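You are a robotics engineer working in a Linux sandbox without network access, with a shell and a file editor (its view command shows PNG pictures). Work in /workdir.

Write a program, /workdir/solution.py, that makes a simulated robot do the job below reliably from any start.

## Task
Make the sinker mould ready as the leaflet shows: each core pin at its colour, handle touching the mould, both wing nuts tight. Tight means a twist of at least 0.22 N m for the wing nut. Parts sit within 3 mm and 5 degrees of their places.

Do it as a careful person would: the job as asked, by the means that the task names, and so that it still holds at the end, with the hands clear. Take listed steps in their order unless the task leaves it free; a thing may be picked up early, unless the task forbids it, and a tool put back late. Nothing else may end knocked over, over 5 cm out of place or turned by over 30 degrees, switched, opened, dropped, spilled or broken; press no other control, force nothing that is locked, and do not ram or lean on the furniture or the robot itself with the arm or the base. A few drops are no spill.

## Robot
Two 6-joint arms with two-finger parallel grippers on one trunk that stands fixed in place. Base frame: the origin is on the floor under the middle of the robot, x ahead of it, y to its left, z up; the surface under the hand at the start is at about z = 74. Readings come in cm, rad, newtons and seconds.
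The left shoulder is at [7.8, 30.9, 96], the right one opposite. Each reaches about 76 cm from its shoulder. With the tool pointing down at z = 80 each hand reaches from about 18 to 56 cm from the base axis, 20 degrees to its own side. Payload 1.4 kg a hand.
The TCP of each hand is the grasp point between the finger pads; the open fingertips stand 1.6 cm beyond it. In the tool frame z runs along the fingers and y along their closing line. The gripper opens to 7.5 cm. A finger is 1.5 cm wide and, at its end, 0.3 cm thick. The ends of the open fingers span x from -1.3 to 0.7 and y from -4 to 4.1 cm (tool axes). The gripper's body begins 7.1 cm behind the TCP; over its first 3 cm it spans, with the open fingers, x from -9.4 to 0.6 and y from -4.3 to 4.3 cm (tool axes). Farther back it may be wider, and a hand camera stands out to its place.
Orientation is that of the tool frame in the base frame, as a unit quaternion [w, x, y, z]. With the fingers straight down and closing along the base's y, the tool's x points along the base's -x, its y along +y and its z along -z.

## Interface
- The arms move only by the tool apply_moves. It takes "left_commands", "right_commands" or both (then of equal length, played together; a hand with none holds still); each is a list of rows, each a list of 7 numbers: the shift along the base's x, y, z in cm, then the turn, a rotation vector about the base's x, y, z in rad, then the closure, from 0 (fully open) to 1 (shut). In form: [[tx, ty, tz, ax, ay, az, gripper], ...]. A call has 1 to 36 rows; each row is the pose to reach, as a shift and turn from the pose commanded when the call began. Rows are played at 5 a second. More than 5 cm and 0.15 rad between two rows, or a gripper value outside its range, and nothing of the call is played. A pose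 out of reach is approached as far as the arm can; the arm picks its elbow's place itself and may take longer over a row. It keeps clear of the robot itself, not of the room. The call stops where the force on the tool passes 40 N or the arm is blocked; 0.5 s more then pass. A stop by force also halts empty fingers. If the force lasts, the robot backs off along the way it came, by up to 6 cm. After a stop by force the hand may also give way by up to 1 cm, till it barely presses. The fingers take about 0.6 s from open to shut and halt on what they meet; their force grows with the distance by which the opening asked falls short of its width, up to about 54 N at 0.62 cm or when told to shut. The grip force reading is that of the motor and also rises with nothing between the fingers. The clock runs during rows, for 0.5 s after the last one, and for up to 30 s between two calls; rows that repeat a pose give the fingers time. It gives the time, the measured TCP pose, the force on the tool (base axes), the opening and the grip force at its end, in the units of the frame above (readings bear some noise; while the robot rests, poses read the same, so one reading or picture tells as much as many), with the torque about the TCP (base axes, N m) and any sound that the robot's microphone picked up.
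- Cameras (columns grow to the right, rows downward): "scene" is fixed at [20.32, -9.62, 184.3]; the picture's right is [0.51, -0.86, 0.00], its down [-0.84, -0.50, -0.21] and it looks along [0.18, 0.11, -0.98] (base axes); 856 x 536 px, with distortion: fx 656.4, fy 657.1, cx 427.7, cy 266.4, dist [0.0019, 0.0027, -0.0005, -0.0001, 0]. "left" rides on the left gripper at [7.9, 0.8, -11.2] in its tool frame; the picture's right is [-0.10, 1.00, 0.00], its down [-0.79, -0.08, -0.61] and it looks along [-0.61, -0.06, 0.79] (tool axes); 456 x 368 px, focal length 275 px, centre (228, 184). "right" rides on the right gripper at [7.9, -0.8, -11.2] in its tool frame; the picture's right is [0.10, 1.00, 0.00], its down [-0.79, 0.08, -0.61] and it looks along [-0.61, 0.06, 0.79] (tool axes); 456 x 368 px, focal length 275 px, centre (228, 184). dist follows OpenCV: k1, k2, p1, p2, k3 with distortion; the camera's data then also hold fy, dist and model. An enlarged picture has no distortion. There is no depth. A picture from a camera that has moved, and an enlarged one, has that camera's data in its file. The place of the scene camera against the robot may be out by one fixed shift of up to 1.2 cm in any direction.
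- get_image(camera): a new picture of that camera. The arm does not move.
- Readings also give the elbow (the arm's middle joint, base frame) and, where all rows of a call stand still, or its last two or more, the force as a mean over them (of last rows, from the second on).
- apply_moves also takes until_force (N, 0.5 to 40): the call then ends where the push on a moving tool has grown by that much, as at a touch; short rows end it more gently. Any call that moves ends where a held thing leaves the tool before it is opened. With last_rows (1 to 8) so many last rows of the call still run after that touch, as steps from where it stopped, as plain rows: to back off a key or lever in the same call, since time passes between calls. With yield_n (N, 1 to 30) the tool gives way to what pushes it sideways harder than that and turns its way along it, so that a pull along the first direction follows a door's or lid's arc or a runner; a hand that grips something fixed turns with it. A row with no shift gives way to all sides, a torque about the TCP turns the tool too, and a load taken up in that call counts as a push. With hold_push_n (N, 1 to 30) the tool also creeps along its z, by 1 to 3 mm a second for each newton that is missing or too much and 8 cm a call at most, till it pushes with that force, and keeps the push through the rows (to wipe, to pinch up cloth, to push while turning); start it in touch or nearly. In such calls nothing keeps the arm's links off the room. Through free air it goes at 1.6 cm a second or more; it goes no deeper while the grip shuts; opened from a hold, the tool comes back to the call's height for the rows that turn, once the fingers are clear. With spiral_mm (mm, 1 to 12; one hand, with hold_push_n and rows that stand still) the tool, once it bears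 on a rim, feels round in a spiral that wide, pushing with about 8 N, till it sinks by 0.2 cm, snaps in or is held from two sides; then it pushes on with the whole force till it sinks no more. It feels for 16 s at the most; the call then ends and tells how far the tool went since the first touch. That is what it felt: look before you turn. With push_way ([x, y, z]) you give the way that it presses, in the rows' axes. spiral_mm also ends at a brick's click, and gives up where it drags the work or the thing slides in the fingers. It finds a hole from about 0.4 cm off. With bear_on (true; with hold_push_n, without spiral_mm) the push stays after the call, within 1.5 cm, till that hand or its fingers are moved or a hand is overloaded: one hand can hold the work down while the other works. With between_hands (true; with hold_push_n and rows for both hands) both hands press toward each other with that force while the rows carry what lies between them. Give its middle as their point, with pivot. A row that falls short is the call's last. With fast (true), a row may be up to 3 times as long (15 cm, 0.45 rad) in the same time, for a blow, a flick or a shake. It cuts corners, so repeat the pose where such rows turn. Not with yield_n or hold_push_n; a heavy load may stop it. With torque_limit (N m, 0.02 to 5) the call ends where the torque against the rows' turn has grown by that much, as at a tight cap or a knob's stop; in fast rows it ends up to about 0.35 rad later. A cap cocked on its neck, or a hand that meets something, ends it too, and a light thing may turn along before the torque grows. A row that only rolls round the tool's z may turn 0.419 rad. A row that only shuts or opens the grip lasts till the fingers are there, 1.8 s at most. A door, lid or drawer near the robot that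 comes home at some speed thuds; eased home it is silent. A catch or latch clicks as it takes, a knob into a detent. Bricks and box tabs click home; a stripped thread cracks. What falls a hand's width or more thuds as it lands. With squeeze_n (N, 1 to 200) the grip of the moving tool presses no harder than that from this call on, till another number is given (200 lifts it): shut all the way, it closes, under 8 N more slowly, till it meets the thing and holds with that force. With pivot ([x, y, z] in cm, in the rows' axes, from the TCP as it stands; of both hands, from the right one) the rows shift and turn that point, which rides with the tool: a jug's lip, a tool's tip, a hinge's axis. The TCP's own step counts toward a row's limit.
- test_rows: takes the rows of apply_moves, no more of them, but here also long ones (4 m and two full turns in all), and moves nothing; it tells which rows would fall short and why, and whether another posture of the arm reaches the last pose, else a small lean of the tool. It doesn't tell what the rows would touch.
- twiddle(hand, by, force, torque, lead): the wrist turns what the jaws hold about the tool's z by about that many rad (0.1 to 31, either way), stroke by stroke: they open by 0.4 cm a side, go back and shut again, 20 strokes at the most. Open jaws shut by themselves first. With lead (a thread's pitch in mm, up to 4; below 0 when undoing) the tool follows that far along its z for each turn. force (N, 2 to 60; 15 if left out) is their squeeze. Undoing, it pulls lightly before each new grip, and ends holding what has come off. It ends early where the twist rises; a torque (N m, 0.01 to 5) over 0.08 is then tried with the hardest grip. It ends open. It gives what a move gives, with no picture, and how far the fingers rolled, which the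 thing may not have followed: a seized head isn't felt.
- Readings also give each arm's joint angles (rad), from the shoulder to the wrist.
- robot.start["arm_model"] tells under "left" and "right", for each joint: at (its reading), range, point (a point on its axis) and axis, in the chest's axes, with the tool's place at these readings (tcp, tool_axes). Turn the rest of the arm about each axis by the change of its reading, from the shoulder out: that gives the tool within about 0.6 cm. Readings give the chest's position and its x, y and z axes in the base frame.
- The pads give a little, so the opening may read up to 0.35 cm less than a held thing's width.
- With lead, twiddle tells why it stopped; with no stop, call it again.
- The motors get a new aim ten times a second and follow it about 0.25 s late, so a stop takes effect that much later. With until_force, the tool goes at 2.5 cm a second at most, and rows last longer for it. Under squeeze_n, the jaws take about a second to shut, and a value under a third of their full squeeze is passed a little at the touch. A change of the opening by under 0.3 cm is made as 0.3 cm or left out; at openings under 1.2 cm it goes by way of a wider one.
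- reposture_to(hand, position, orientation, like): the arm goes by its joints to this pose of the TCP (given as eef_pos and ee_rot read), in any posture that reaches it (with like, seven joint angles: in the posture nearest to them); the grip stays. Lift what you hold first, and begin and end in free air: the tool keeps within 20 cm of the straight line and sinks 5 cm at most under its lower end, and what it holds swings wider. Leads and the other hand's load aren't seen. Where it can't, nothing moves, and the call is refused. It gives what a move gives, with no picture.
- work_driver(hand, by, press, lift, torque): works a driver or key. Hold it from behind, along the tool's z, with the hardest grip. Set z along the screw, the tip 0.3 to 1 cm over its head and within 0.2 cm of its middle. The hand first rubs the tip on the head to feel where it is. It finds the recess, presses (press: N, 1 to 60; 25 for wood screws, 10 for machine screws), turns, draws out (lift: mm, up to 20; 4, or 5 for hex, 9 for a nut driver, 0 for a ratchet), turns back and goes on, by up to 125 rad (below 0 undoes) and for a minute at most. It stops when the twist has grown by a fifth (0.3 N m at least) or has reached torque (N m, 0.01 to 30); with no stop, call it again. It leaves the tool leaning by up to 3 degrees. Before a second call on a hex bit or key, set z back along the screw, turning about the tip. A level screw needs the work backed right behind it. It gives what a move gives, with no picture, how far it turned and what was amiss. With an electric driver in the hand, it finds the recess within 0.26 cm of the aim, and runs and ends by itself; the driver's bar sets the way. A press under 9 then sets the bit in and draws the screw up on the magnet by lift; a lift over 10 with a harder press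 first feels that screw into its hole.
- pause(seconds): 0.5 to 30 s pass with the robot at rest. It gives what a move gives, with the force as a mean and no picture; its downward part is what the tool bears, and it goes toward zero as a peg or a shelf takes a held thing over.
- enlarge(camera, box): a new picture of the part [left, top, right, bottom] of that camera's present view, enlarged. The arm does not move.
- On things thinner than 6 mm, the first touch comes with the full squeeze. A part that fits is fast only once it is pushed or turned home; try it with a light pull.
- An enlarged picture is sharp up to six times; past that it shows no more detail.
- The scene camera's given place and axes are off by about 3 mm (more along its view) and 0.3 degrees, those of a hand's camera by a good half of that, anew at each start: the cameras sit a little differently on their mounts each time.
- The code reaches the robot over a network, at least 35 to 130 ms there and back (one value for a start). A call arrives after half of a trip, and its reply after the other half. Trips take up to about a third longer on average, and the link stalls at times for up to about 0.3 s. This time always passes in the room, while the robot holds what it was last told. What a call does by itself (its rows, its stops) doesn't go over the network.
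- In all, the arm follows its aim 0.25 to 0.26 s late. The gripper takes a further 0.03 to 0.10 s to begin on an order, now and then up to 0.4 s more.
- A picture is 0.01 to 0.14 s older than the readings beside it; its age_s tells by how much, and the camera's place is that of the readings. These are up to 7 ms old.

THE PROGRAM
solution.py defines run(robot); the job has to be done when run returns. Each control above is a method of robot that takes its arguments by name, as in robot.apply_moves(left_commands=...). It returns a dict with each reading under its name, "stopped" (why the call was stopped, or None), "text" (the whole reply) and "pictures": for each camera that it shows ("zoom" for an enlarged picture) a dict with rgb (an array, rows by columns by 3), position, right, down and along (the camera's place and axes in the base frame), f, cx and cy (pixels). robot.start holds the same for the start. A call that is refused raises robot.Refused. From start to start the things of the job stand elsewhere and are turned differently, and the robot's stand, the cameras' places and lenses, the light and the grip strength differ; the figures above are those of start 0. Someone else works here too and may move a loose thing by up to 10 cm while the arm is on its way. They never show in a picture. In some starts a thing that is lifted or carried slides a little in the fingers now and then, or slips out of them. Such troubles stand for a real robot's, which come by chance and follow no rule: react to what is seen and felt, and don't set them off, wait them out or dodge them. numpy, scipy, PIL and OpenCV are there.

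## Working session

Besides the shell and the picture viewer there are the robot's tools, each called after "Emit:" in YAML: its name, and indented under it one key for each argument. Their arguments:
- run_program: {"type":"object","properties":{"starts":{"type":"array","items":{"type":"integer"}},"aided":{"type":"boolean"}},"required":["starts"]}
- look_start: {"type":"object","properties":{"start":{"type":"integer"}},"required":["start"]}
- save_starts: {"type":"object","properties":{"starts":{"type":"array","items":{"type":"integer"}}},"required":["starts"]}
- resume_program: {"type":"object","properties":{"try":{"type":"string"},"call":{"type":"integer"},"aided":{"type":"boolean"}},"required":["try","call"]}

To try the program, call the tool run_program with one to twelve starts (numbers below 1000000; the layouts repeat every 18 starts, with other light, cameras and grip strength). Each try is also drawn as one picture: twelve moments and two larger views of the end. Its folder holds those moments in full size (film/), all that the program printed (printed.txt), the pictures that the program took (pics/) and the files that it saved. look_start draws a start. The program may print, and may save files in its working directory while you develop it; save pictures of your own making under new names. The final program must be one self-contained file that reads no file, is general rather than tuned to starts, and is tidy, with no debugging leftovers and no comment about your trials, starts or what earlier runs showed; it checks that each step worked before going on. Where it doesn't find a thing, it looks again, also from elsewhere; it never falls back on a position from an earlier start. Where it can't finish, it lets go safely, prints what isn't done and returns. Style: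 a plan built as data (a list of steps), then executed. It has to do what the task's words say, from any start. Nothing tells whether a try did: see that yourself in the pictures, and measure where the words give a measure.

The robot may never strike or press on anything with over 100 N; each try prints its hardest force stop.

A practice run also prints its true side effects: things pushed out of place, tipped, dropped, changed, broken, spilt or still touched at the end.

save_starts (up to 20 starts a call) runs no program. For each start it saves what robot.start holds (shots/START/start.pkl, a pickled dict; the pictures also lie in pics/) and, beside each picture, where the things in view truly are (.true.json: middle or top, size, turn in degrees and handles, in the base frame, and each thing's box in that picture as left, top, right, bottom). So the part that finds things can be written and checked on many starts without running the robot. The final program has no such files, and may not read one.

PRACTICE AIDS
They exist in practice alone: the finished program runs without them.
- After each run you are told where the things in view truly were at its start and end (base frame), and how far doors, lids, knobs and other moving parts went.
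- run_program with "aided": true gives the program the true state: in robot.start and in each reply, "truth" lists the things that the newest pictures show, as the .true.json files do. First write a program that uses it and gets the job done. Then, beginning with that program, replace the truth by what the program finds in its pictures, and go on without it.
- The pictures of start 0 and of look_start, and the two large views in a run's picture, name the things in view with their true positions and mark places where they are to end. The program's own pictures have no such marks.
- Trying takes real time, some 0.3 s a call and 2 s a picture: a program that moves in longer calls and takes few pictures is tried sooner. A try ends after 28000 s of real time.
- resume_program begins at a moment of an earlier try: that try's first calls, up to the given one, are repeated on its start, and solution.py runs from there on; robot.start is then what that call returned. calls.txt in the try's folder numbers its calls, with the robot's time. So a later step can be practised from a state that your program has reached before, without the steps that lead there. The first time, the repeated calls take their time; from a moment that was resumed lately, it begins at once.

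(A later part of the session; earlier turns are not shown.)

```bash
cd /workdir/dev; grep -E "VARIANT|    F |pins|trouble|check_fix|drag" ../runs/067_start571/log.txt | cut -c1-170 | head -150
```

```text
[1516 884s] VARIANT flat
[1523 889s]     F 8.0 up 0.0 step 0.57 at [0.56 0.15 0.17] lean 36 [-14.4   4.9   2.1]
[1524 890s]     F 8.7 up 0.0 step 0.08 at [0.64 0.25 0.18] lean 36 [-15.9   3.6   2.6]
[1525 891s]     F 10.3 up 0.0 step 0.08 at [0.72 0.28 0.22] lean 36 [-16.6   3.6   1.5]
[1526 892s]     F 11.9 up 0.0 step 0.09 at [0.8  0.38 0.24] lean 36 [-17.5   3.    2. ]
[1527 893s]     F 13.6 up 0.0 step 0.12 at [0.92 0.51 0.25] lean 36 [-20.2   3.8   0.8]
[1528 894s]     F 15.1 up 0.0 step 0.47 at [1.39 0.59 0.42] lean 37 [-19.7   3.5   1.3]
[1529 896s]     F 16.0 up 0.0 step 0.10 at [1.48 0.64 0.47] lean 37 [-20.6   1.6   2.5]
[1530 897s]     F 17.6 up 0.0 step 0.57 at [2.04 0.89 0.67] lean 37 [-21.3   2.7   2.2]
[1531 899s]     F 18.2 up 0.0 step 1.65 at [3.62 2.16 1.03] lean 39 [-17.8   5.4   1.1]
[1532 900s]     F 16.7 up 0.0 step 8.58 at [12.14  3.43  6.75] lean 56 [ 0.1 -0.5 -1.1]
[1533 900s] < drag left mould [-11.4  -2.8  -1. ] [4.99 0.28 0.  ] play 0.8 lean 56 -> [52.13 -7.73] -115 F [-0.5  0.4  0. ] 
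[1560 925s] < check_fixtures [ 48.52 -10.48] -94.5 [([47.0, -11.4, 77.1], -96.0)] cpu 9
[1560 925s] pins [(-7.43, -1.27), (-4.51, -1.27), (-1.51, -1.15), (1.52, -1.24), (4.53, -1.22), (7.54, -1.11)]
[1560 925s] VARIANT up4
[1567 930s]     F 8.0 up 4.0 step 0.78 at [0.77 0.16 0.39] lean 37 [-13.6   0.3  -1.7]
[1568 931s]     F 8.2 up 3.2 step 0.02 at [0.79 0.16 0.4 ] lean 37 [-15.2  -0.8  -0.4]
[1569 933s]     F 10.0 up 3.2 step 0.09 at [0.88 0.16 0.43] lean 37 [-17.3  -0.9  -0.8]
[1570 934s]     F 11.6 up 3.1 step 0.05 at [0.93 0.16 0.45] lean 37 [-19.3  -1.2  -0.6]
[1571 935s]     F 13.3 up 3.1 step 0.04 at [0.97 0.13 0.47] lean 37 [-20.2  -1.    0.4]
[1572 937s] < drag right mould [11.4 -2.8 -1. ] [4.99 0.28 0.  ] play 0.8 lean 37 -> [ 48.51 -10.45] -95 F [-0.6  0.8 -0.2] 
[1577 940s] < check_fixtures [ 48.61 -10.56] -94.5 [([47.1, -11.5, 77.1], -96.0)] 
[1577 940s] pins [(-7.53, -1.28), (-4.61, -1.28), (-1.5, -1.25), (1.42, -1.25), (4.43, -1.23), (7.45, -1.22)]
[1577 940s] VARIANT lean48
[1585 945s]     F 8.0 up 0.0 step 0.62 at [0.62 0.1  0.2 ] lean 36 [-15.3   6.5   3.2]
[1586 945s]     F 8.6 up -0.4 step 0.10 at [0.71 0.19 0.19] lean 36 [-16.6   4.2   3.1]
[1587 946s]     F 10.2 up -0.4 step 0.07 at [0.78 0.26 0.2 ] lean 36 [-19.2   5.1   2. ]
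[1588 947s]     F 11.8 up -0.4 step 0.09 at [0.86 0.35 0.22] lean 36 [-19.4   2.7   3. ]
[1589 948s]     F 13.4 up -0.4 step 0.07 at [0.92 0.47 0.22] lean 36 [-22.9   3.3   3.3]
[1590 949s]     F 15.1 up -0.4 step 0.12 at [1.04 0.51 0.28] lean 36 [-21.1   2.3   2.1]
[1591 950s]     F 16.7 up -0.6 step 8.72 at [9.68 2.21 5.25] lean 52 [-1.   0.8 -0.6]
[1592 950s] < drag left mould [-11.4  -2.8  -0.3] [4.99 0.28 0.  ] play 0.8 lean 53 -> [53.24 -8.25] -117 F [ 1.7 -0.4  0.1] 
[1619 972s] < check_fixtures [ 49.71 -10.41] -98.8 [([48.2, -11.2, 77.1], -100.0)] cpu 9
[1619 972s] pins [(-7.47, -1.18), (-4.43, -1.16), (-1.49, -1.14), (1.57, -1.21), (4.51, -1.2), (7.55, -1.17)]
[1619 972s] VARIANT up2 lean44
[1628 977s]     F 8.0 up 2.0 step 0.67 at [ 0.68 -0.02  0.34] lean 37 [-13.3  -0.1   1. ]
[1629 978s]     F 8.5 up 1.0 step 0.03 at [ 0.71 -0.01  0.36] lean 37 [-15.5  -0.5   1.5]
[1630 980s]     F 10.2 up 0.9 step 0.04 at [ 0.75 -0.01  0.36] lean 37 [-18.8  -0.4   2.5]
[1631 981s]     F 11.9 up 0.9 step 0.08 at [ 0.83 -0.03  0.4 ] lean 37 [-19.8  -2.2   1.7]
[1632 982s]     F 13.5 up 0.8 step 0.06 at [ 0.89 -0.03  0.43] lean 37 [-22.1  -0.9   2.2]
[1633 983s]     F 15.2 up 0.7 step 0.04 at [ 0.93 -0.02  0.45] lean 37 [-21.9  -1.    2.5]
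[1634 985s]     F 16.9 up 0.6 step 0.07 at [ 1.   -0.05  0.49] lean 37 [-23.3  -1.3   0.1]
[1635 986s]     F 18.6 up 0.5 step 3.10 at [4.1  0.03 2.25] lean 44 [-17.5  -1.2  -1.8]
[1636 987s]     F 15.6 up -4.7 step -0.05 at [ 4.06 -0.07  2.13] lean 43 [-21.8  -1.2   7.3]
[1637 988s]     F 17.5 up -4.4 step 0.05 at [ 4.1  -0.09  2.14] lean 43 [-23.8   0.1   6.7]
[1638 989s]     F 19.2 up -4.4 step 0.07 at [ 4.18 -0.1   2.18] lean 44 [-25.8  -1.3   6.5]
[1639 990s]     F 20.9 up -4.5 step 0.04 at [ 4.22 -0.11  2.19] lean 44 [-25.3  -2.3   5.8]
[1640 991s] < drag right mould [11.4 -2.8 -0.6] [4.99 0.28 0.  ] play 0.7 lean 46 -> [ 52.36 -10.06] -88 F [-1.3  0.3  0.1] 
[1645 994s] < check_fixtures [ 52.47 -10.47] -89.1 [([50.9, -11.7, 77.1], -90.0)] 
[1645 994s] pins [(-7.5, -1.2), (-4.5, -1.2), (-1.5, -1.2), (1.5, -1.3), (4.5, -1.3), (7.5, -1.3)]
[1645 994s] VARIANT down2
[1652 998s]     F 8.0 up -2.0 step 0.36 at [0.34 0.3  0.02] lean 35 [-13.9   2.9   3.4]
[1653 999s]     F 9.1 up -2.0 step 0.10 at [0.44 0.42 0.02] lean 35 [-15.4   2.    4.2]
[1654 1000s]     F 10.7 up -2.1 step 0.08 at [0.51 0.55 0.02] lean 35 [-18.6   2.7   4.3]
[1655 1001s]     F 12.3 up -2.1 step 0.08 at [0.59 0.62 0.04] lean 35 [-19.9   3.2   5. ]
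[1656 1001s]     F 14.0 up -2.1 step 0.14 at [0.72 0.72 0.09] lean 36 [-20.5   0.6   4.1]
[1657 1002s]     F 15.5 up -2.3 step 0.08 at [0.79 0.84 0.08] lean 36 [-23.4   3.2   4. ]
[1658 1003s]     F 17.1 up -2.2 step 3.93 at [4.6  3.05 1.03] lean 41 [-11.1   4.8   0.5]
[1659 1004s]     F 14.1 up -5.1 step 5.75 at [10.24  5.18  4.3 ] lean 52 [-3.   2.   3.9]
[1660 1004s] < drag left mould [-11.4  -2.8  -1. ] [4.99 0.28 0.  ] play 0.7 lean 52 -> [56.93 -5.5 ] -114 F [ 0.1 -0.2 -0.9] 
[1687 1027s] < check_fixtures [ 53.74 -10.2 ] -94.6 [([52.3, -11.3, 77.1], -96.0)] cpu 9
[1687 1027s] pins [(-7.43, -1.27), (-4.41, -1.26), (-1.5, -1.25), (1.52, -1.24), (4.53, -1.22), (7.55, -1.21)]
[1687 1027s] VARIANT old48
[1706 1046s] < drag right mould [11.4 -2.8 -0.3] [4.99 0.28 0.  ] play 0.6 lean 41 -> [57.57 -9.31] -79 F [-3.6 -0.2  1.7] 
[1711 1050s] < check_fixtures [ 57.66 -10.47] -80.2 [([56.1, -12.2, 77.1], -81.0)] 
[1711 1050s] pins [(-7.55, -1.21), (-4.5, -1.08), (-1.47, -1.16), (1.47, -1.12), (4.5, -1.19), (7.42, -1.25)]
```

```bash
cd /workdir/dev; cat x51.py; cat p93_slide.py; cat resume.txt
```

```text
def nudge_haul(up,k):
    def haul(s,way):
        start,ahead,force,gone=s.tool(),unit(way),8.0,0.0
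        for _ in range(26):
            if gone>norm(way)-.4 or force>32:break
            now=s.tool();q=s.joints_for(shifted(now,ahead));lead=np.clip((q-s.q)/rad(.25),-1,1)*s.drag.mean(0)
            F=force*ahead+EZ*(up-k*(now[2,3]-start[2,3]))
            aim=s.q+s.offset_for(F)+lead
            s.play([s.aim+(aim-s.aim)*t for t in(.35,.7,1,1)])
            step=ahead@gap(s.tool(),now)[:3];gone+=step
            log(f'    F {force:.1f} up {F[2]:.1f} step {step:.2f} at',gap(s.tool(),start)[:3],f'lean {deg(tilt_of(s.tool()@FLIP)):.0f}',s.force)
            force+=np.clip(2*(.9-step),-3,2)
        s.play([(s.aim+s.q)/2,s.q])
    return haul
_haul=Arm.haul;_stance=Job.stance
def carry_out(s,plan):
    s.plan=plan;goal=s.origins['mould']
    for i,(name,haul,leans,z) in enumerate([('flat',nudge_haul(0,0),(35,40),-1),('up4',nudge_haul(4,2),(35,40),-1),('lean48',nudge_haul(0,2),(48,),-.3),('up2 lean44',nudge_haul(2,3),(44,),-.6),('down2',nudge_haul(-2,3),(35,40),-1),('old48',_haul,(48,),-.3)]):
        Arm.haul=haul;Job.stance=lambda s,p,d,w,width,l:_stance(s,p,d,w,width,leans)
        log('VARIANT',name)
        try:s.shove(s.mould,vec(11.4*(-1)**(i+1),-2.8,z),goal[:3,1]*5)
        except Trouble as e:log('trouble',e);s.recover()
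        s.check_fixtures([s.mould]);log('pins',sorted((t[0][0],t[0][1]) for t in tru('pin')))
Job.carry_out=carry_out
# ---------------------------------------------------------------- sliding the fixtures

HANDY = 46.0  # How far ahead of the robot the mould is easy to work on.
HANDLES = {'mould': [stud + (STUD_TOP - 0.7) * EZ for stud in STUDS.values()], 'clamp board': WASHER_PEGS[1:]}
FRONTS = {'mould': [vec(x, -2.8, -1.0) for x in (-11.4, 11.4)], 'clamp board': [vec(x, -8.5, 0.6) for x in (-10, 10)]}
FOOTING = 12.0  # The radius at which the table's friction holds a fixture against turning.


class Slider(Fitter):
    """Slides a fixture over the table, one end at a time."""

    def lanes(self, fixture, most):
        """For each thing on the table, how far, up to so much, the fixture can come toward the robot without nearing it."""
        low, high = fixture.shape.points.min(0), fixture.shape.points.max(0)
        rim = np.array([(x, low[1] + y, low[2] + 0.5) for x in np.linspace(low[0] - 1, high[0] + 1, 21) for y in (0, 4, 8)])
        lanes = {}
        for thing in (thing for thing in (*self.fixtures, *self.parts) if thing is not fixture):
            rooms = [thing.shape.distances(thing.T, apply(fixture.T, rim - way * EY)).min() for way in np.arange(0, most + 1)]
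            lanes[thing] = min([most] + [way - 1 for way, room in enumerate(rooms) if room < min(1.0, rooms[0] - 0.1)])
        return lanes

    def stance(self, point, depth, way, width, leans):
        """The arm and the tool frame that best bring the fingertips to a point, and along a way from there."""
        frames = [tool_for(point, spin[:3, 1], rad(lean), depth) for spin in SPINS for lean in leans]
        options = [(max(strain(arm, shifted(T, by)) for by in (0 * way, way, 2 * EZ)), arm, T) for arm in self.arms.values() for T in frames]
        for cost, arm, T in sorted(options, key=lambda option: option[0]):
            if cost < math.inf and clearance(T, width, self.obstacles()) > 0.2:
                return arm, T
        raise Trouble('neither arm can get at it')

    def approach(self, arm, fixture, T, width):
        """Brings the tool to a frame at the fixture from above."""
        pose, arm.closure = inv(fixture.T) @ T, 1 - width / JAWS
        self.travel(arm, shifted(T, 4.5 * EZ))
        if fixture not in self.look(arm):
            raise Trouble('it is not where it was')
        arm.line_to(shifted(fixture.T @ pose, 0.2 * EZ), 0.7)
        arm.settle(fixture.T @ pose, (0, 0, 1), 0.25, 0.18, 3)

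    def pull(self, fixture, handle, way):
        """Takes a stud or a peg between the fingers and draws it along."""
        arm, T = self.stance(apply(fixture.T, handle), 0.6, way, 4.4, range(0, 51, 5))
        self.approach(arm, fixture, T, 4.4)
        arm.grip(0)
        if not 0.4 < arm.width < 2.5:
            raise Trouble('the fingers missed their hold')
        self.drag(arm, fixture, handle, way, 0.0)
        self.let_go(arm, 4.4)

    def shove(self, fixture, front, way):
        """Pushes a point of the front along with the shut fingers, leaning so that their sloping edge stands upright."""
        ahead, point = fixture.T[:3, 1], apply(fixture.T, front)
        arm, T = self.stance(point - 1.6 * ahead, 0.3, way + ahead, 0, (35, 40))
        self.approach(arm, fixture, T, 0)
        self.drag(arm, fixture, front, way, ahead @ (apply(fixture.T, front) - apply(arm.tool(), (FINGER[0, 1], 0, FINGER[0, 0]))))
        arm.line_to(shifted(arm.tool(), -ahead), 0.5, free=False)
        arm.line_to(shifted(arm.tool(), 5 * EZ), 0.8, free=False)
        arm.resync()

    def drag(self, arm, fixture, point, way, play):
        """Moves the hand that bears on a point of the fixture after so much play, and reckons how the fixture follows."""
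        start, lever = shifted(arm.tool(), play * unit(way)), fixture.T[:3, :3] @ (point * (1, 1, 0))
        with contextlib.suppress(Stopped):
            arm.haul(way + play * unit(way))
        moved = gap(arm.tool(), start)[:3] * (1, 1, 0)
        turn = np.cross(lever, moved) / (FOOTING ** 2 + lever @ lever)
        fixture.forget(nudge(fixture.T, np.r_[moved + lever - rot(turn) @ lever, turn]), vec(0.8, 0.8, rad(4)))

    def slide_to(self, fixture, goal, method):
        """Pulls or shoves a fixture till it is about level with a goal frame. Tells whether it is."""
        for part in self.parts:
            if part.anchor is fixture and not part.home and not self.rides_on(part, fixture):
                part.put(self.pin_board, part.T, part.spread)
        points, way = (HANDLES[fixture.name], -goal[:3, 1]) if method == self.pull else (FRONTS[fixture.name], goal[:3, 1])
        least, idle = math.inf, 0
        while idle < 3:
            left = [way @ (apply(goal, point) - apply(fixture.T, point)) for point in points]
            if max(left) < 1.2:
                return True
            least, idle = min(least, sum(left)), idle + (sum(left) > least - 0.7)
            try:
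                method(fixture, points[np.argmax(left)], way * min(max(left), max(left) - min(left) + 6))
            except Trouble as trouble:
                print('sliding the %s: %s' % (fixture.name, trouble))
                self.recover()
            self.check_fixtures([fixture])
        return False

    def rides_on(self, part, fixture):
        under = part.middle() * (1, 1, 0) + (TABLE + 0.5) * EZ
        return fixture.shape.distances(fixture.T, under[None])[0] < 0
066_start571/ck1516.pkl:900
```

```bash
cd /workdir/dev; cat p50_cell.py
```

```text
# ---------------------------------------------------------------- arms and their calibration

LOWEST = np.radians([-100, -60, -70, -130, -80, -114])
HIGHEST = np.radians([100, 100, 80, -8, 80, 114])
SPARE = rad(3.5)
STIFFNESS = vec(80, 80, 80, 10, 10, 10)
FRICTION = np.radians([0.9, 1.75, 1.0, 0.72, 0.85, 0.68])
PULSE_GAIN = vec(1.0, 0.9, 0.65, 0.62, 0.65, 0.61)
PULSE_SCATTER = np.radians([0.08, 0.15, 0.2, 0.12, 0.07, 0.08])
BACKLASH = np.radians([0.15, 0.04, 0, 0.08, 0.15, 0.18])
SAG = np.radians([0, 0.07, 0.2, 0.4, 0, 0])
WANDER = rad(0.06)
JAWS, HEAVY = 7.5, 0.2


class Trouble(Exception):
    """A step did not come off."""


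class Stopped(Trouble):
    """The robot ended a move early."""


class Belief:
    """A Kalman filter over the errors of both arms and the places of the fixtures."""

    def __init__(self):
        self.x, self.P = np.zeros(0), np.zeros((0, 0))

    def add(self, values, sigma):
        n = len(self.x)
        self.x, self.P = np.r_[self.x, values], np.pad(self.P, (0, len(values)))
        self.P[n:, n:] = np.diag(np.square(sigma))
        return slice(n, len(self.x))

    def fade(self, part, keep, sigma):
        self.x[part] *= keep
        self.P[part] *= keep
        self.P[:, part] *= keep
        self.loosen(part, sigma * math.sqrt(1 - keep ** 2))

    def loosen(self, part, sigma):
        self.P[part, part] += np.eye(part.stop - part.start) * np.square(sigma)

    def update(self, model, fitted):
        """model() gives where a thing should appear and how that moves with the state; fitted is where it did."""
        soften = np.linalg.inv(np.eye(6) + fitted.information @ spread_of(0.012, 0.04))
        H, pull, before = soften @ fitted.information, soften @ fitted.pull, self.x.copy()
        for _ in range(3):
            T, A = model()
            gain = self.P @ A.T @ np.linalg.inv(np.eye(6) + H @ A @ self.P @ A.T)
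            self.x = before + gain @ (H @ (gap(fitted.T, T) + A @ (self.x - before)) + pull)
        P = self.P - gain @ H @ A @ self.P
        self.P = (P + P.T) / 2


def carried(offset):
    """Takes the nudge of a frame to that of a frame fixed to it at this offset."""
    A = np.eye(6)
    A[:3, 3:] = np.cross(np.eye(3), offset).T
    return A


def turned_by(R):
    return np.kron(np.eye(2), R[:3, :3])


class Arm:
    def __init__(self, robot, belief, hand):
        self.robot, self.belief, self.hand = robot, belief, hand
        self.offset = belief.add(np.zeros(6), np.full(6, rad(2.2)))
        self.sag = belief.add(SAG, 0.4 * SAG + 1e-6)
        self.local = belief.add(np.zeros(6), np.full(6, WANDER))
        self.mount = belief.add(np.zeros(6), [0.18] * 3 + [rad(0.3)] * 3)
        self.closure, self.payload, self.slack = 0.0, 0.0, np.zeros(6)
        self.threshold, self.drag = np.array([FRICTION, FRICTION]), 0.7 * np.array([FRICTION, FRICTION])
        self.q = self.aim = self.wide = None
        self.views, self.seen = [], []  # The pictures of its last look, and the fixtures that showed in them.
        self.failed = []  # Tool frames at which a grasp did not come off.
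        self.read(robot.start)
        picture = robot.start['pictures'][hand]
        U, _, V = np.linalg.svd(np.array([picture['right'], picture['down'], picture['along']]).T)
        self.lens = inv(forward(hand, self.q)[0]) @ frame(picture['position'], U @ V)

    # What the readings say.

    def read(self, reply):
        hand, s = self.hand, SIDE[self.hand]
        j, (w, x, y, z) = reply[hand + '_joint angles'], reply[hand + '_ee_rot']
        q = vec(-s * j[0], j[1], j[3] - math.pi / 2, j[4] - math.pi / 2, s * (j[5] - math.pi / 2), -s * j[6])
        T = frame(reply[hand + '_eef_pos'], Rotation.from_quat([x, y, z, w]).as_matrix())
        J, weight = jacobian(hand, q), 1 / np.repeat([0.005, 0.0008], 3) ** 2
        q = q + np.linalg.solve(J.T @ (J * weight[:, None]) + np.eye(6) / 0.0004 ** 2, J.T @ (weight * gap(T, forward(hand, q)[0])))
        if self.q is not None:
            step = q - self.q
            self.slack = np.clip(self.slack - step, -BACKLASH, BACKLASH)
            self.belief.fade(self.local, math.exp(-math.sqrt(norm(step) / 0.2)), WANDER)
            self.belief.loosen(self.offset, rad(0.02) * math.sqrt(norm(step)))
        self.q, self.width, self.load = q, reply[hand + '_gripper_width'], gravity(hand, q, self.payload)
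        self.force, self.torque, self.reply = vec(*reply[hand + '_force']), vec(*reply[hand + '_wrist_torque']), reply
        return reply

    def error(self, load=None):
        x = self.belief.x
        return x[self.offset] + x[self.sag] * (self.load if load is None else load) + x[self.local]

    def tool(self):
        """Where the tool truly is."""
        return forward(self.hand, self.q + self.error() + self.slack)[0]

    def joints_for(self, T):
        """The joint readings at which the tool truly is at T."""
        q = inverse(self.hand, T)[0]
        return q - self.error(gravity(self.hand, q, self.payload))

    def eye(self):
        """The camera in the tool frame."""
        return nudge(self.lens, self.belief.x[self.mount])

    def camera(self):
        return self.tool() @ self.eye()

    def camera_slope(self):
        """The camera's frame, and its nudge for a change of the belief."""
        tool, A = self.tool(), np.zeros((6, len(self.belief.x)))
        camera = tool @ self.eye()
        J = carried(camera[:3, 3] - tool[:3, 3]) @ jacobian(self.hand, self.q + self.error())
        A[:, self.offset], A[:, self.sag], A[:, self.local], A[:, self.mount] = J, J * self.load, J, turned_by(tool)
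        return camera, A

    # Pictures.

    def picture(self):
        self.wide = View(self.robot.get_image(camera=self.hand)['pictures'][self.hand], self.camera())
        return self.wide

    def zoom(self, at, size):
        """An enlarged picture that spans size cm round a point."""
        view = self.wide.moved(self.camera())
        half = view.size * np.clip(size * view.f / norm(at - view.camera[:3, 3]) / view.size[1], 1 / 6, 0.8) / 2
        middle = np.clip(view.project(at), half, view.size - half)
        reply = self.robot.enlarge(camera=self.hand, box=[int(round(v)) for v in (*(middle - half), *(middle + half))])
        return View(reply['pictures']['zoom'], self.camera())

    def gripper(self):
        return make_gripper(round(self.width, 2)), self.tool()

    def check_mount(self, view):
        """Corrects the camera's place on the hand from where the fingers show."""
        shape, eye = self.gripper()[0], self.eye()
        view = view.moved(eye)

        def model():
            A = np.zeros((6, len(self.belief.x)))
            A[:, self.mount] = -carried(-eye[:3, 3])
            return eye @ inv(self.eye()), A

        A = model()[1]
        fitted = fit([view], shape, np.eye(4), A @ self.belief.P @ A.T + spread_of(0.02, 0.05), start=slide(view, shape, np.eye(4), 8)[0])
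        if fitted.quality > 0.6:
            self.belief.update(model, fitted._replace(information=fitted.information / 4, pull=fitted.pull / 4))

    # Motion.

    def offset_for(self, force, torque=(0, 0, 0), q=None):
        """How far the joints are aimed past their places for the tool to exert a force (N) and a torque (N m)."""
        return jacobian(self.hand, self.q if q is None else q).T @ np.r_[np.asarray(force) / 100, torque] / STIFFNESS

    def holding(self, q):
        """The aim that leaves the joints at rest at q."""
        return q + self.offset_for(EZ * 9.81 * self.payload, q=q) if self.payload else q

    def order(self, control, **arguments):
        try:
            return self.read(control(**arguments))
        except self.robot.Refused as refusal:
            raise Trouble('the robot refused a move: %s' % refusal) from None

    def resync(self):
        """Sets the robot's commanded pose, which can't be read, to a known one. The hand must be in free air."""
        aim = np.clip(self.holding(self.q), LOWEST, HIGHEST)
        T = forward(self.hand, aim)[0]
        x, y, z, w = Rotation.from_matrix(T[:3, :3]).as_quat()
        self.order(self.robot.reposture_to, hand=self.hand, position=T[:3, 3].tolist(), orientation=[w, x, y, z])
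        self.aim = aim

    def aim_here(self):
        """Takes the strain off the joints."""
        self.play([self.holding(self.q)])

    def spaced(self, path, shift, turn):
        """The joint angles that follow the path's first, with more put between where a step is longer than so."""
        steps = []
        for a, b in zip(path, path[1:]):
            way = gap(forward(self.hand, b)[0], forward(self.hand, a)[0])
            n = int(max(norm(way[:3]) / shift, norm(way[3:]) / turn, abs(b - a).max() / turn)) + 1
            steps += [a + (b - a) * (i + 1) / n for i in range(n)]
        return steps

    def play(self, aims, **options):
        """Plays joint aims as rows. After a stop the commanded pose is taken to be where the arm is."""
        aims = np.clip(aims, LOWEST - SPARE, HIGHEST + SPARE)
        aims = self.spaced([self.aim, *aims], *((4.5, 0.14) if options else (14, 0.42)))
        for first in range(0, len(aims), 36):
            origin, part = forward(self.hand, self.aim)[0], aims[first:first + 36]
            rows = [[*gap(forward(self.hand, aim)[0], origin).tolist(), float(self.closure)] for aim in part]
            reply = self.order(self.robot.apply_moves, **{self.hand + '_commands': rows}, fast=not options, **options)
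            self.aim = self.q if reply['stopped'] else part[-1]
            if reply['stopped']:
                raise Stopped(reply['stopped'])
            if 'out of reach' in reply['text']:
                self.resync()
                raise Stopped('the %s arm fell short of its pose' % self.hand)

    def follow(self, path, free=True, **options):
        """Goes through joint angles, leading each joint by its friction, which it learns while it is free."""
        aims, last = [], self.q
        for q in path:
            pace = np.clip((q - last) / rad(0.25), -1, 1)
            way = (pace > 0).astype(int)
            aims.append(self.holding(q) + pace * self.drag[way, range(6)])
            last = q
        self.play(aims + [aims[-1]] * 2 + [self.holding(last)], **options)
        if free:
            self.drag[way, range(6)] += 0.3 * pace * np.clip(last - self.q, -rad(0.6), rad(0.6))
            self.drag = np.clip(self.drag, 0, 1.5 * FRICTION)

    def line_to(self, T, pace=1.2, free=True):
        """A straight move of the tool."""
        start = self.tool()
        way = gap(T, start)
        n = int(max(norm(way[:3]) / pace, norm(way[3:]) / (0.05 * pace))) + 1
        self.follow([self.joints_for(nudge(start, way * (i + 1) / n)) for i in range(n)], free)

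    def swing_to(self, *frames):
        """A move by the joints through these tool frames, slower with a heavy thing."""
        pace = 0.5 if self.payload > HEAVY else 1.0
        path = [self.q] + self.spaced([self.q] + [self.joints_for(T) for T in frames], 3.5 * pace, 0.13 * pace)
        self.follow(path[1:-1] + [0.3 * path[-2] + 0.7 * path[-1], path[-1]])

    def pulse(self, step):
        """Makes the joints slip by small steps, and learns how much of a push that takes."""
        before, moving, way = self.q, abs(step) > 1e-6, (step > 0).astype(int)
        push = np.sign(step) * (self.threshold[way, range(6)] + np.minimum(abs(step) / PULSE_GAIN, abs(step) + rad(0.8)))
        self.play([self.holding(before) + push * moving] * 2 + [self.holding(before + step)])
        short = np.clip((step - (self.q - before)) * np.sign(step), -rad(0.4), rad(0.4))
        self.threshold[way, range(6)] += 0.35 * short * moving
        self.threshold = np.clip(self.threshold, 0.45 * FRICTION, 1.6 * FRICTION)

    def descent(self, point):
        """The way a point of the tool goes when the shoulder alone lowers the arm."""
        tool, axes = forward(self.hand, self.q + self.error())
        return unit(np.cross(axes[1][1], apply(tool, point) - axes[1][0]))

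    def settle(self, T, point=(0, 0, 0), across=0.1, along=0.2, turn=1.5, way=EZ, tries=8):
        """Pulses till a point of the tool is where T puts it, within tolerances across and along a way (cm) and in
        its turn (degrees). Tells how many pulses that took."""
        scale = np.diag(1 / np.r_[across, across, along, np.ones(3) * np.radians(turn)])
        scale[:3, :3] = scale[:3, :3] @ turn_between(way, EZ * np.sign(way[2]))
        for attempt in range(tries + 1):
            tool = self.tool()
            miss = scale @ np.r_[apply(T, point) - apply(tool, point), gap(T, tool)[3:]]
            if max(norm(miss[:2]), abs(miss[2:]).max()) < 1 or attempt == tries:
                return attempt
            J = scale @ carried(tool[:3, :3] @ vec(*point)) @ jacobian(self.hand, self.q + self.error())
            size, options = (J ** 2).sum(0), []
            for use in itertools.product((0, 1), repeat=6):
                K = J * use
                step = np.linalg.solve(K.T @ K + np.diag(0.002 * size + 100), K.T @ miss)
                scatter = size @ (use * (PULSE_SCATTER + 0.1 * abs(step)) ** 2)
                options.append((norm(miss - K @ step) ** 2 + scatter + 1e3 * (not any(use)), step))
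            step = min(options, key=lambda option: option[0])[1]
            self.pulse(step + (np.sign(step) * BACKLASH + self.slack) * (abs(step) > 1e-6))

    def feel(self, force, sweep=0.0):
        """Bears down lightly (N), while the wrist wiggles round by up to sweep degrees."""
        base, push = self.holding(self.q), self.offset_for(-EZ * force)
        aims = [base + push * t + vec(0, self.drag[1, 1], 0, 0, 0, 0) for t in (0.3, 0.6, 1, 1)]
        for k in range(30 if sweep else 0):
            way = vec(0, 0, 0, math.cos(k * math.pi / 3), math.sin(k * math.pi / 3), 0)
            swing = way * rad(sweep) * min(1, k / 12) + np.clip(3 * way, -1, 1) * self.drag.mean(0)
            aims.append(aims[3] + swing * min(1, (30 - k) / 14))
        self.play(aims + [aims[3]] * 2)

    def haul(self, way):
        """A level move against an unknown load, with a force that grows for as long as the tool lags."""
        start, ahead, force, gone = self.tool(), unit(way), 0.0, 0.0
        for _ in range(int(norm(way)) + 12):
            if gone > norm(way) - 0.4 or force > 28:
                break
            goal = min(gone + 1.2, norm(way))
            q = self.joints_for(shifted(start, goal * ahead))
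            aim = q + self.offset_for(force * ahead, q=q) + np.clip((q - self.q) / rad(0.25), -1, 1) * self.drag.mean(0)
            self.play([self.aim + (aim - self.aim) * t for t in (0.35, 0.7, 1, 1)])
            gone = ahead @ gap(self.tool(), start)[:3]
            force += 3 * (goal - gone)
        self.play([(self.aim + self.q) / 2, self.q])

    def push(self, force, torque=(0, 0, 0)):
        """Builds up a force (N) and a torque (N m) with the tool."""
        base, push = self.holding(self.q), self.offset_for(force, torque)
        base = base + np.sign(push) * self.drag.mean(0) * (abs(push) > rad(0.1))
        self.play([base + push * t for t in (0.2, 0.4, 0.6, 0.8, 1, 1, 1)])

    def rock(self, sway):
        """Adds a force (N) to and fro to that which the tool exerts, to ease what friction holds."""
        base = self.aim
        self.play([base + self.offset_for(sway * way) for way in (0.5, 1, 1, -1, -1) + (1, 1, -1, -1) * 4] + [base] * 2)

    def grip(self, width):
        self.closure = float(np.clip(1 - width / JAWS, 0, 1))
        self.play([self.aim] * 3)
```

```bash
cd /workdir/dev; cat p40_shapes.py | head -170
```

```text
# ---------------------------------------------------------------- the things (cm)
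# Boards and mould: x along the length to the robot's right, y away from the robot, z up.

TABLE, BOARD, BLOCK = 74.0, 1.2, 3.0
GROOVES = (np.arange(6) - 2.5) * 3.0
HOLES = {side: vec(-9.8 * s, 1.6, 0) for side, s in SIDE.items()}
STUDS = {side: vec(-11.4 * s, -0.6, 0) for side, s in SIDE.items()}
STUD_TOP, TOP_THICK, WASHER_THICK = 3.3, 1.4, 0.4
SHAFTS = {'red': 0.115, 'yellow': 0.16, 'blue': 0.21}
ORANGE = vec(0.7, -0.2, -0.7, 0, 0)
SHEET = rot(EX * rad(58)) @ EY


def label_place(i):
    return vec(GROOVES[i], -6.8, -2.18)


def make_mould():
    """The origin is the middle of the block's upper face."""
    solids = [box((-12.8, 12.8), (-2.8, 2.8), (-2.2, 0)), box((-14, 14), (-7.8, 3.4), (-BLOCK, -2.2)),
              box((-8.97, 8.97), (-5.19, -4.21), (-2.2, -0.83))]
    marks = line((-13.7, -7.75, -2.33), (13.7, -7.75, -2.33), [EZ], weight=0.3)
    marks += line((-12.7, -2.8, -2.18), (12.7, -2.8, -2.18), [-EY], weight=0.3)
    for y in (-5.19, -4.21):
        marks += line((-8.9, y, -0.83), (8.9, y, -0.83), [EZ], weight=0.3, step=0.45)
    for side, s in (('left', -1), ('right', 1)):
        solids.append(turned([(0, 0.4), (STUD_TOP - 0.2, 0.4), (STUD_TOP, 0.29)], STUDS[side], n=16))
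        marks += line((12.8 * s, -2.8, 0), (12.8 * s, 2.8, 0), [EZ, s * EX], -s * EX, BRIGHT, step=0.2)
        marks += line((12.8 * s, -2.8, -0.1), (12.8 * s, -2.8, -2.1), [-EY, s * EX])
        marks += line((14 * s, -7.4, -2.33), (14 * s, 2.9, -2.33), [EZ], weight=0.3)
        marks += ring(HOLES[side], 0.516, DARK, n=24) + ring(STUDS[side] + STUD_TOP * EZ, 0.29, weight=0.5, n=16)
        for a, b in zip([-12.8, *(GROOVES + 0.5)], [*(GROOVES - 0.5), 12.8]):
            marks += line((a, 2.8 * s, 0), (b, 2.8 * s, 0), [EZ, s * EY], -s * EY, BRIGHT, step=0.25)
        for i in range(6):
            at = label_place(i)
            marks += line(at + (1.28 * s, -0.5, 0), at + (1.28 * s, 0.5, 0), [EZ], -s * EX, COLOUR, step=0.2)
            marks += line(at + (-1, 0.745 * s, 0), at + (1, 0.745 * s, 0), [EZ], -s * EY, COLOUR, step=0.25)
    return Shape(solids, marks)


def make_top():
    """The origin is the middle of the lower face."""
    h, marks = TOP_THICK, line((-12.8, -2.8, 0), (12.8, -2.8, 0), [-EY], weight=0.5)
    for side, s in (('left', -1), ('right', 1)):
        marks += line((12.8 * s, -2.8, h), (12.8 * s, 2.8, h), [EZ, s * EX], step=0.2)
        marks += line((12.8 * s, -2.8, 0), (12.8 * s, 2.8, 0), [s * EX], weight=0.5)
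        marks += line((-12.8, 2.8 * s, h), (12.8, 2.8 * s, h), [EZ, s * EY])
        marks += line((12.8 * s, -2.8, 0.1), (12.8 * s, -2.8, h - 0.1), [-EY, s * EX], step=0.2)
        marks += ring(HOLES[side] + h * EZ, 0.537) + ring(STUDS[side] + h * EZ, 0.467)
        marks += line((9 * s, -2.8, 0.68), (9 * s, -2.8, 1.1), [-EY], -s * EX, ORANGE, step=0.1)
        marks += line((-8.8, -2.8, 0.89 + 0.31 * s), (8.8, -2.8, 0.89 + 0.31 * s), [-EY], -s * EZ, ORANGE)
    for x in GROOVES:
        marks += ring(vec(x, 0, h), 0.67, weight=0.5)
    return Shape([box((-12.8, 12.8), (-2.8, 2.8), (0, h))], marks)


def make_board(x, y, free):
    """A board whose edges show up to y = free."""
    marks = []
    for s in (-1, 1):
        marks += line((x * s, -y, 1.12), (x * s, free, 1.12), [EZ], -s * EX, BRIGHT, step=0.3)
        if s * y <= free:
            marks += line((-x, y * s, 1.12), (x, y * s, 1.12), [EZ], -s * EY, BRIGHT, step=0.4)
    return [box((-x, x), (-y, y), (0, BOARD))], marks


SLOTS = [frame(((i - 2.5) * 3.6, -2.9, 2.85), turn_between(EZ, EY)) for i in range(6)]
HOLDERS = [vec(x, 7.2, BOARD) for x in (-4, 4)]
WASHER_PEGS = [vec(x, -4.5, 2.1) for x in (-10, -5)]
TOP_REST = frame((0, 4.5, 2.2))


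def make_pin_board():
    solids, marks = make_board(12, 9.5, 9.5)
    for y0, y1, z, slot in ((0.9, 1.5, 3.0, 0.3), (-5.72, -5.12, 2.5, 0.85)):
        for i in range(7):
            a, b = max(-10.8, (i - 3.5) * 3.6 + slot), min(10.8, (i - 2.5) * 3.6 - slot)
            solids.append(box((a, b), (y0, y1), (BOARD, z)))
            marks += line((a, y0, z), (b, y0, z), [EZ], weight=0.5) + line((a, y1, z), (b, y1, z), [EZ], weight=0.5)
    for at in HOLDERS:
        solids.append(turned([(0, 1.1), (0.78, 1.1)], at, n=16))
        marks += ring(at + 0.78 * EZ, 1.09, weight=0.5) + ring(at + 0.78 * EZ, 0.555)
    return Shape(solids, marks)


def make_clamp_board(free):
    solids, marks = make_board(13.5, 8.5, free)
    solids += [turned([(BOARD, 0.35), (top, 0.35)], vec(x, -4.5, 0), n=8) for x, top in ((-10, 2.4), (-5, 2.4), (2, 1.95), (9.5, 1.95))]
    solids += [box((x - 0.5, x + 0.5), (1.0, 8.0), (BOARD, 2.2)) for x in (-6, 6)]
    return Shape(solids, marks)


def make_leaflet():
    """The origin is the middle of the lower edge of the sheet, which leans back."""
    face, marks = unit(np.cross(EX, SHEET)), line((-21, 0, 0.1), (21, 0, 0.1), [-EY, EZ], SHEET, BRIGHT, step=0.6)
    for s in (-1, 1):
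        marks += line(21 * s * EX, 21 * s * EX + 20 * SHEET, [face], -s * EX, BRIGHT, step=0.6)
    return Shape([Solid([x * EX + corner for x in (-21, 21) for corner in (0 * EY, 19 * EY, 29.7 * SHEET)])], marks)


def make_pin(r):
    """The origin is the handle's shoulder, and z runs along the shaft."""
    return Shape([turned([(-3.1, 0.47), (-2.8, 0.72), (-0.2, 0.72), (0, 0.52)], look=COLOUR, n=24),
                  turned([(0, r), (6.0, r), (6.3, 0.7 * r)], look=GREY, n=12)])


def make_nut():
    """The origin is the middle of the lower face, and x runs along the wings."""
    wing = [(0.7, 0.25), (1.14, 0.25), (1.96, 1.04), (2.06, 1.27), (1.95, 1.72), (1.76, 1.9), (1.53, 1.88), (0.7, 1.1)]
    hub = turned([(0, 0.8), (0.04, 0.83), (1.04, 0.83), (1.08, 0.8)], look=BRASS)
    wings = [Solid([(s * x, y, z) for x, z in wing for y in (-0.16, 0.16)], BRASS) for s in (-1, 1)]
    return Shape([hub] + wings, ring(1.08 * EZ, 0.43, n=24) + ring(0 * EZ, 0.46, n=24, normal=-EZ))


FINGER = np.array([(1.6, -0.62, 0.275), (-1.14, -2.65, 0.75), (-5.5, -4.7, 2.5), (-7.1, -5.6, 2.6)])  # z, back edge, thickness
FINGER_FRONT = 0.61


@functools.lru_cache(64)
def make_gripper(width):
    """Fingers and body in the tool frame."""
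    solids = [box((-9.4, 0.6), (-6.5, 6.5), (-13, -6.4))]
    for s in (-1, 1):
        cuts = [[(x, s * (width / 2 + y), z) for x in (back, FINGER_FRONT) for y in (0, thick)] for z, back, thick in FINGER]
        solids += [Solid(cuts[0] + cuts[1], DARK), Solid(cuts[1] + cuts[2], DARK), Solid(cuts[2] + cuts[3])]
    return Shape(solids)


@functools.lru_cache(64)
def gripper_skin(width):
    """Points all over the hand, its camera and wrist, each with the extra room that it wants."""
    points = []
    for z in np.r_[np.arange(1.6, -1.2, -0.25), np.arange(-1.5, -7, -0.6)]:
        back, thick = (np.interp(-z, -FINGER[:, 0], FINGER[:, i]) for i in (1, 2))
        for x in np.linspace(back, FINGER_FRONT, int((FINGER_FRONT - back) / (0.25 if z > -1.2 else 0.6)) + 2):
            points += [(x, s * (width / 2 + y), z, 0) for s in (-1, 1) for y in (0, thick)]
    for x in np.linspace(-2.65, -9.4, 12):  # The brackets that carry the fingers.
        z = np.interp(x, (-9.4, -4.8, -2.65), (-4.9, -3.2, -1.14))
        points += [(x, s * (width / 2 + y), z, 0.1) for s in (-1, 1) for y in (0, np.interp(-z, -FINGER[:, 0], FINGER[:, 2]))]
    for xs, ys, zs in (((-9.4, 0.6), (-5.5, 5.5), (-10, -7.1)), ((6.6, 9.2), (-2, 2), (-12.7, -9.9)), ((-9, 0), (-4, 4), (-26, -14))):
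        points += [(x, y, z, 0.5) for x in np.linspace(*xs, 6) for y in np.linspace(*ys, 6) for z in zs]
    return np.array(points)


MOULD, TOP, PIN_BOARD, NUT, LEAFLET = make_mould(), make_top(), make_pin_board(), make_nut(), make_leaflet()
CLAMP_BOARD, BARE_BOARD = make_clamp_board(3), make_clamp_board(8.5)  # With the top on it, and without.
LABELS, STRIPE = Shape([box((-9, 9), (-7.6, -6), (-2.2, -2.18))]), Shape([box((-9, 9), (-2.82, -2.8), (0.55, 1.25))])
HANDLE_ROW = [turned([(-3.2, 0.85), (0, 0.85)], vec(x, -2.8, 0), EY, n=12) for x in GROOVES]
CLOSED_MOULD = Shape(MOULD.solids + TOP.solids + HANDLE_ROW, [m for m in (*MOULD.marks, *TOP.marks) if m[2] != 0])  # The seam hardly shows.
PINS = {colour: make_pin(r) for colour, r in SHAFTS.items()}
DOWEL = Shape([turned([(-1.4, 0.41), (-1.17, 0.5), (1.17, 0.5), (1.4, 0.41)], look=BRASS)],
              ring(1.4 * EZ, 0.41, weight=0.7) + ring(-1.4 * EZ, 0.41, weight=0.7, normal=-EZ))
WASHER = Shape([turned([(-0.2, 1.04), (-0.14, 1.1), (0.14, 1.1), (0.2, 1.04)])],
               [row for s in (-1, 1) for r, z, n in ((0.44, 0.2, 28), (1.07, 0.17, 64)) for row in ring(s * z * EZ, r, n=n, normal=s * EZ)])
```

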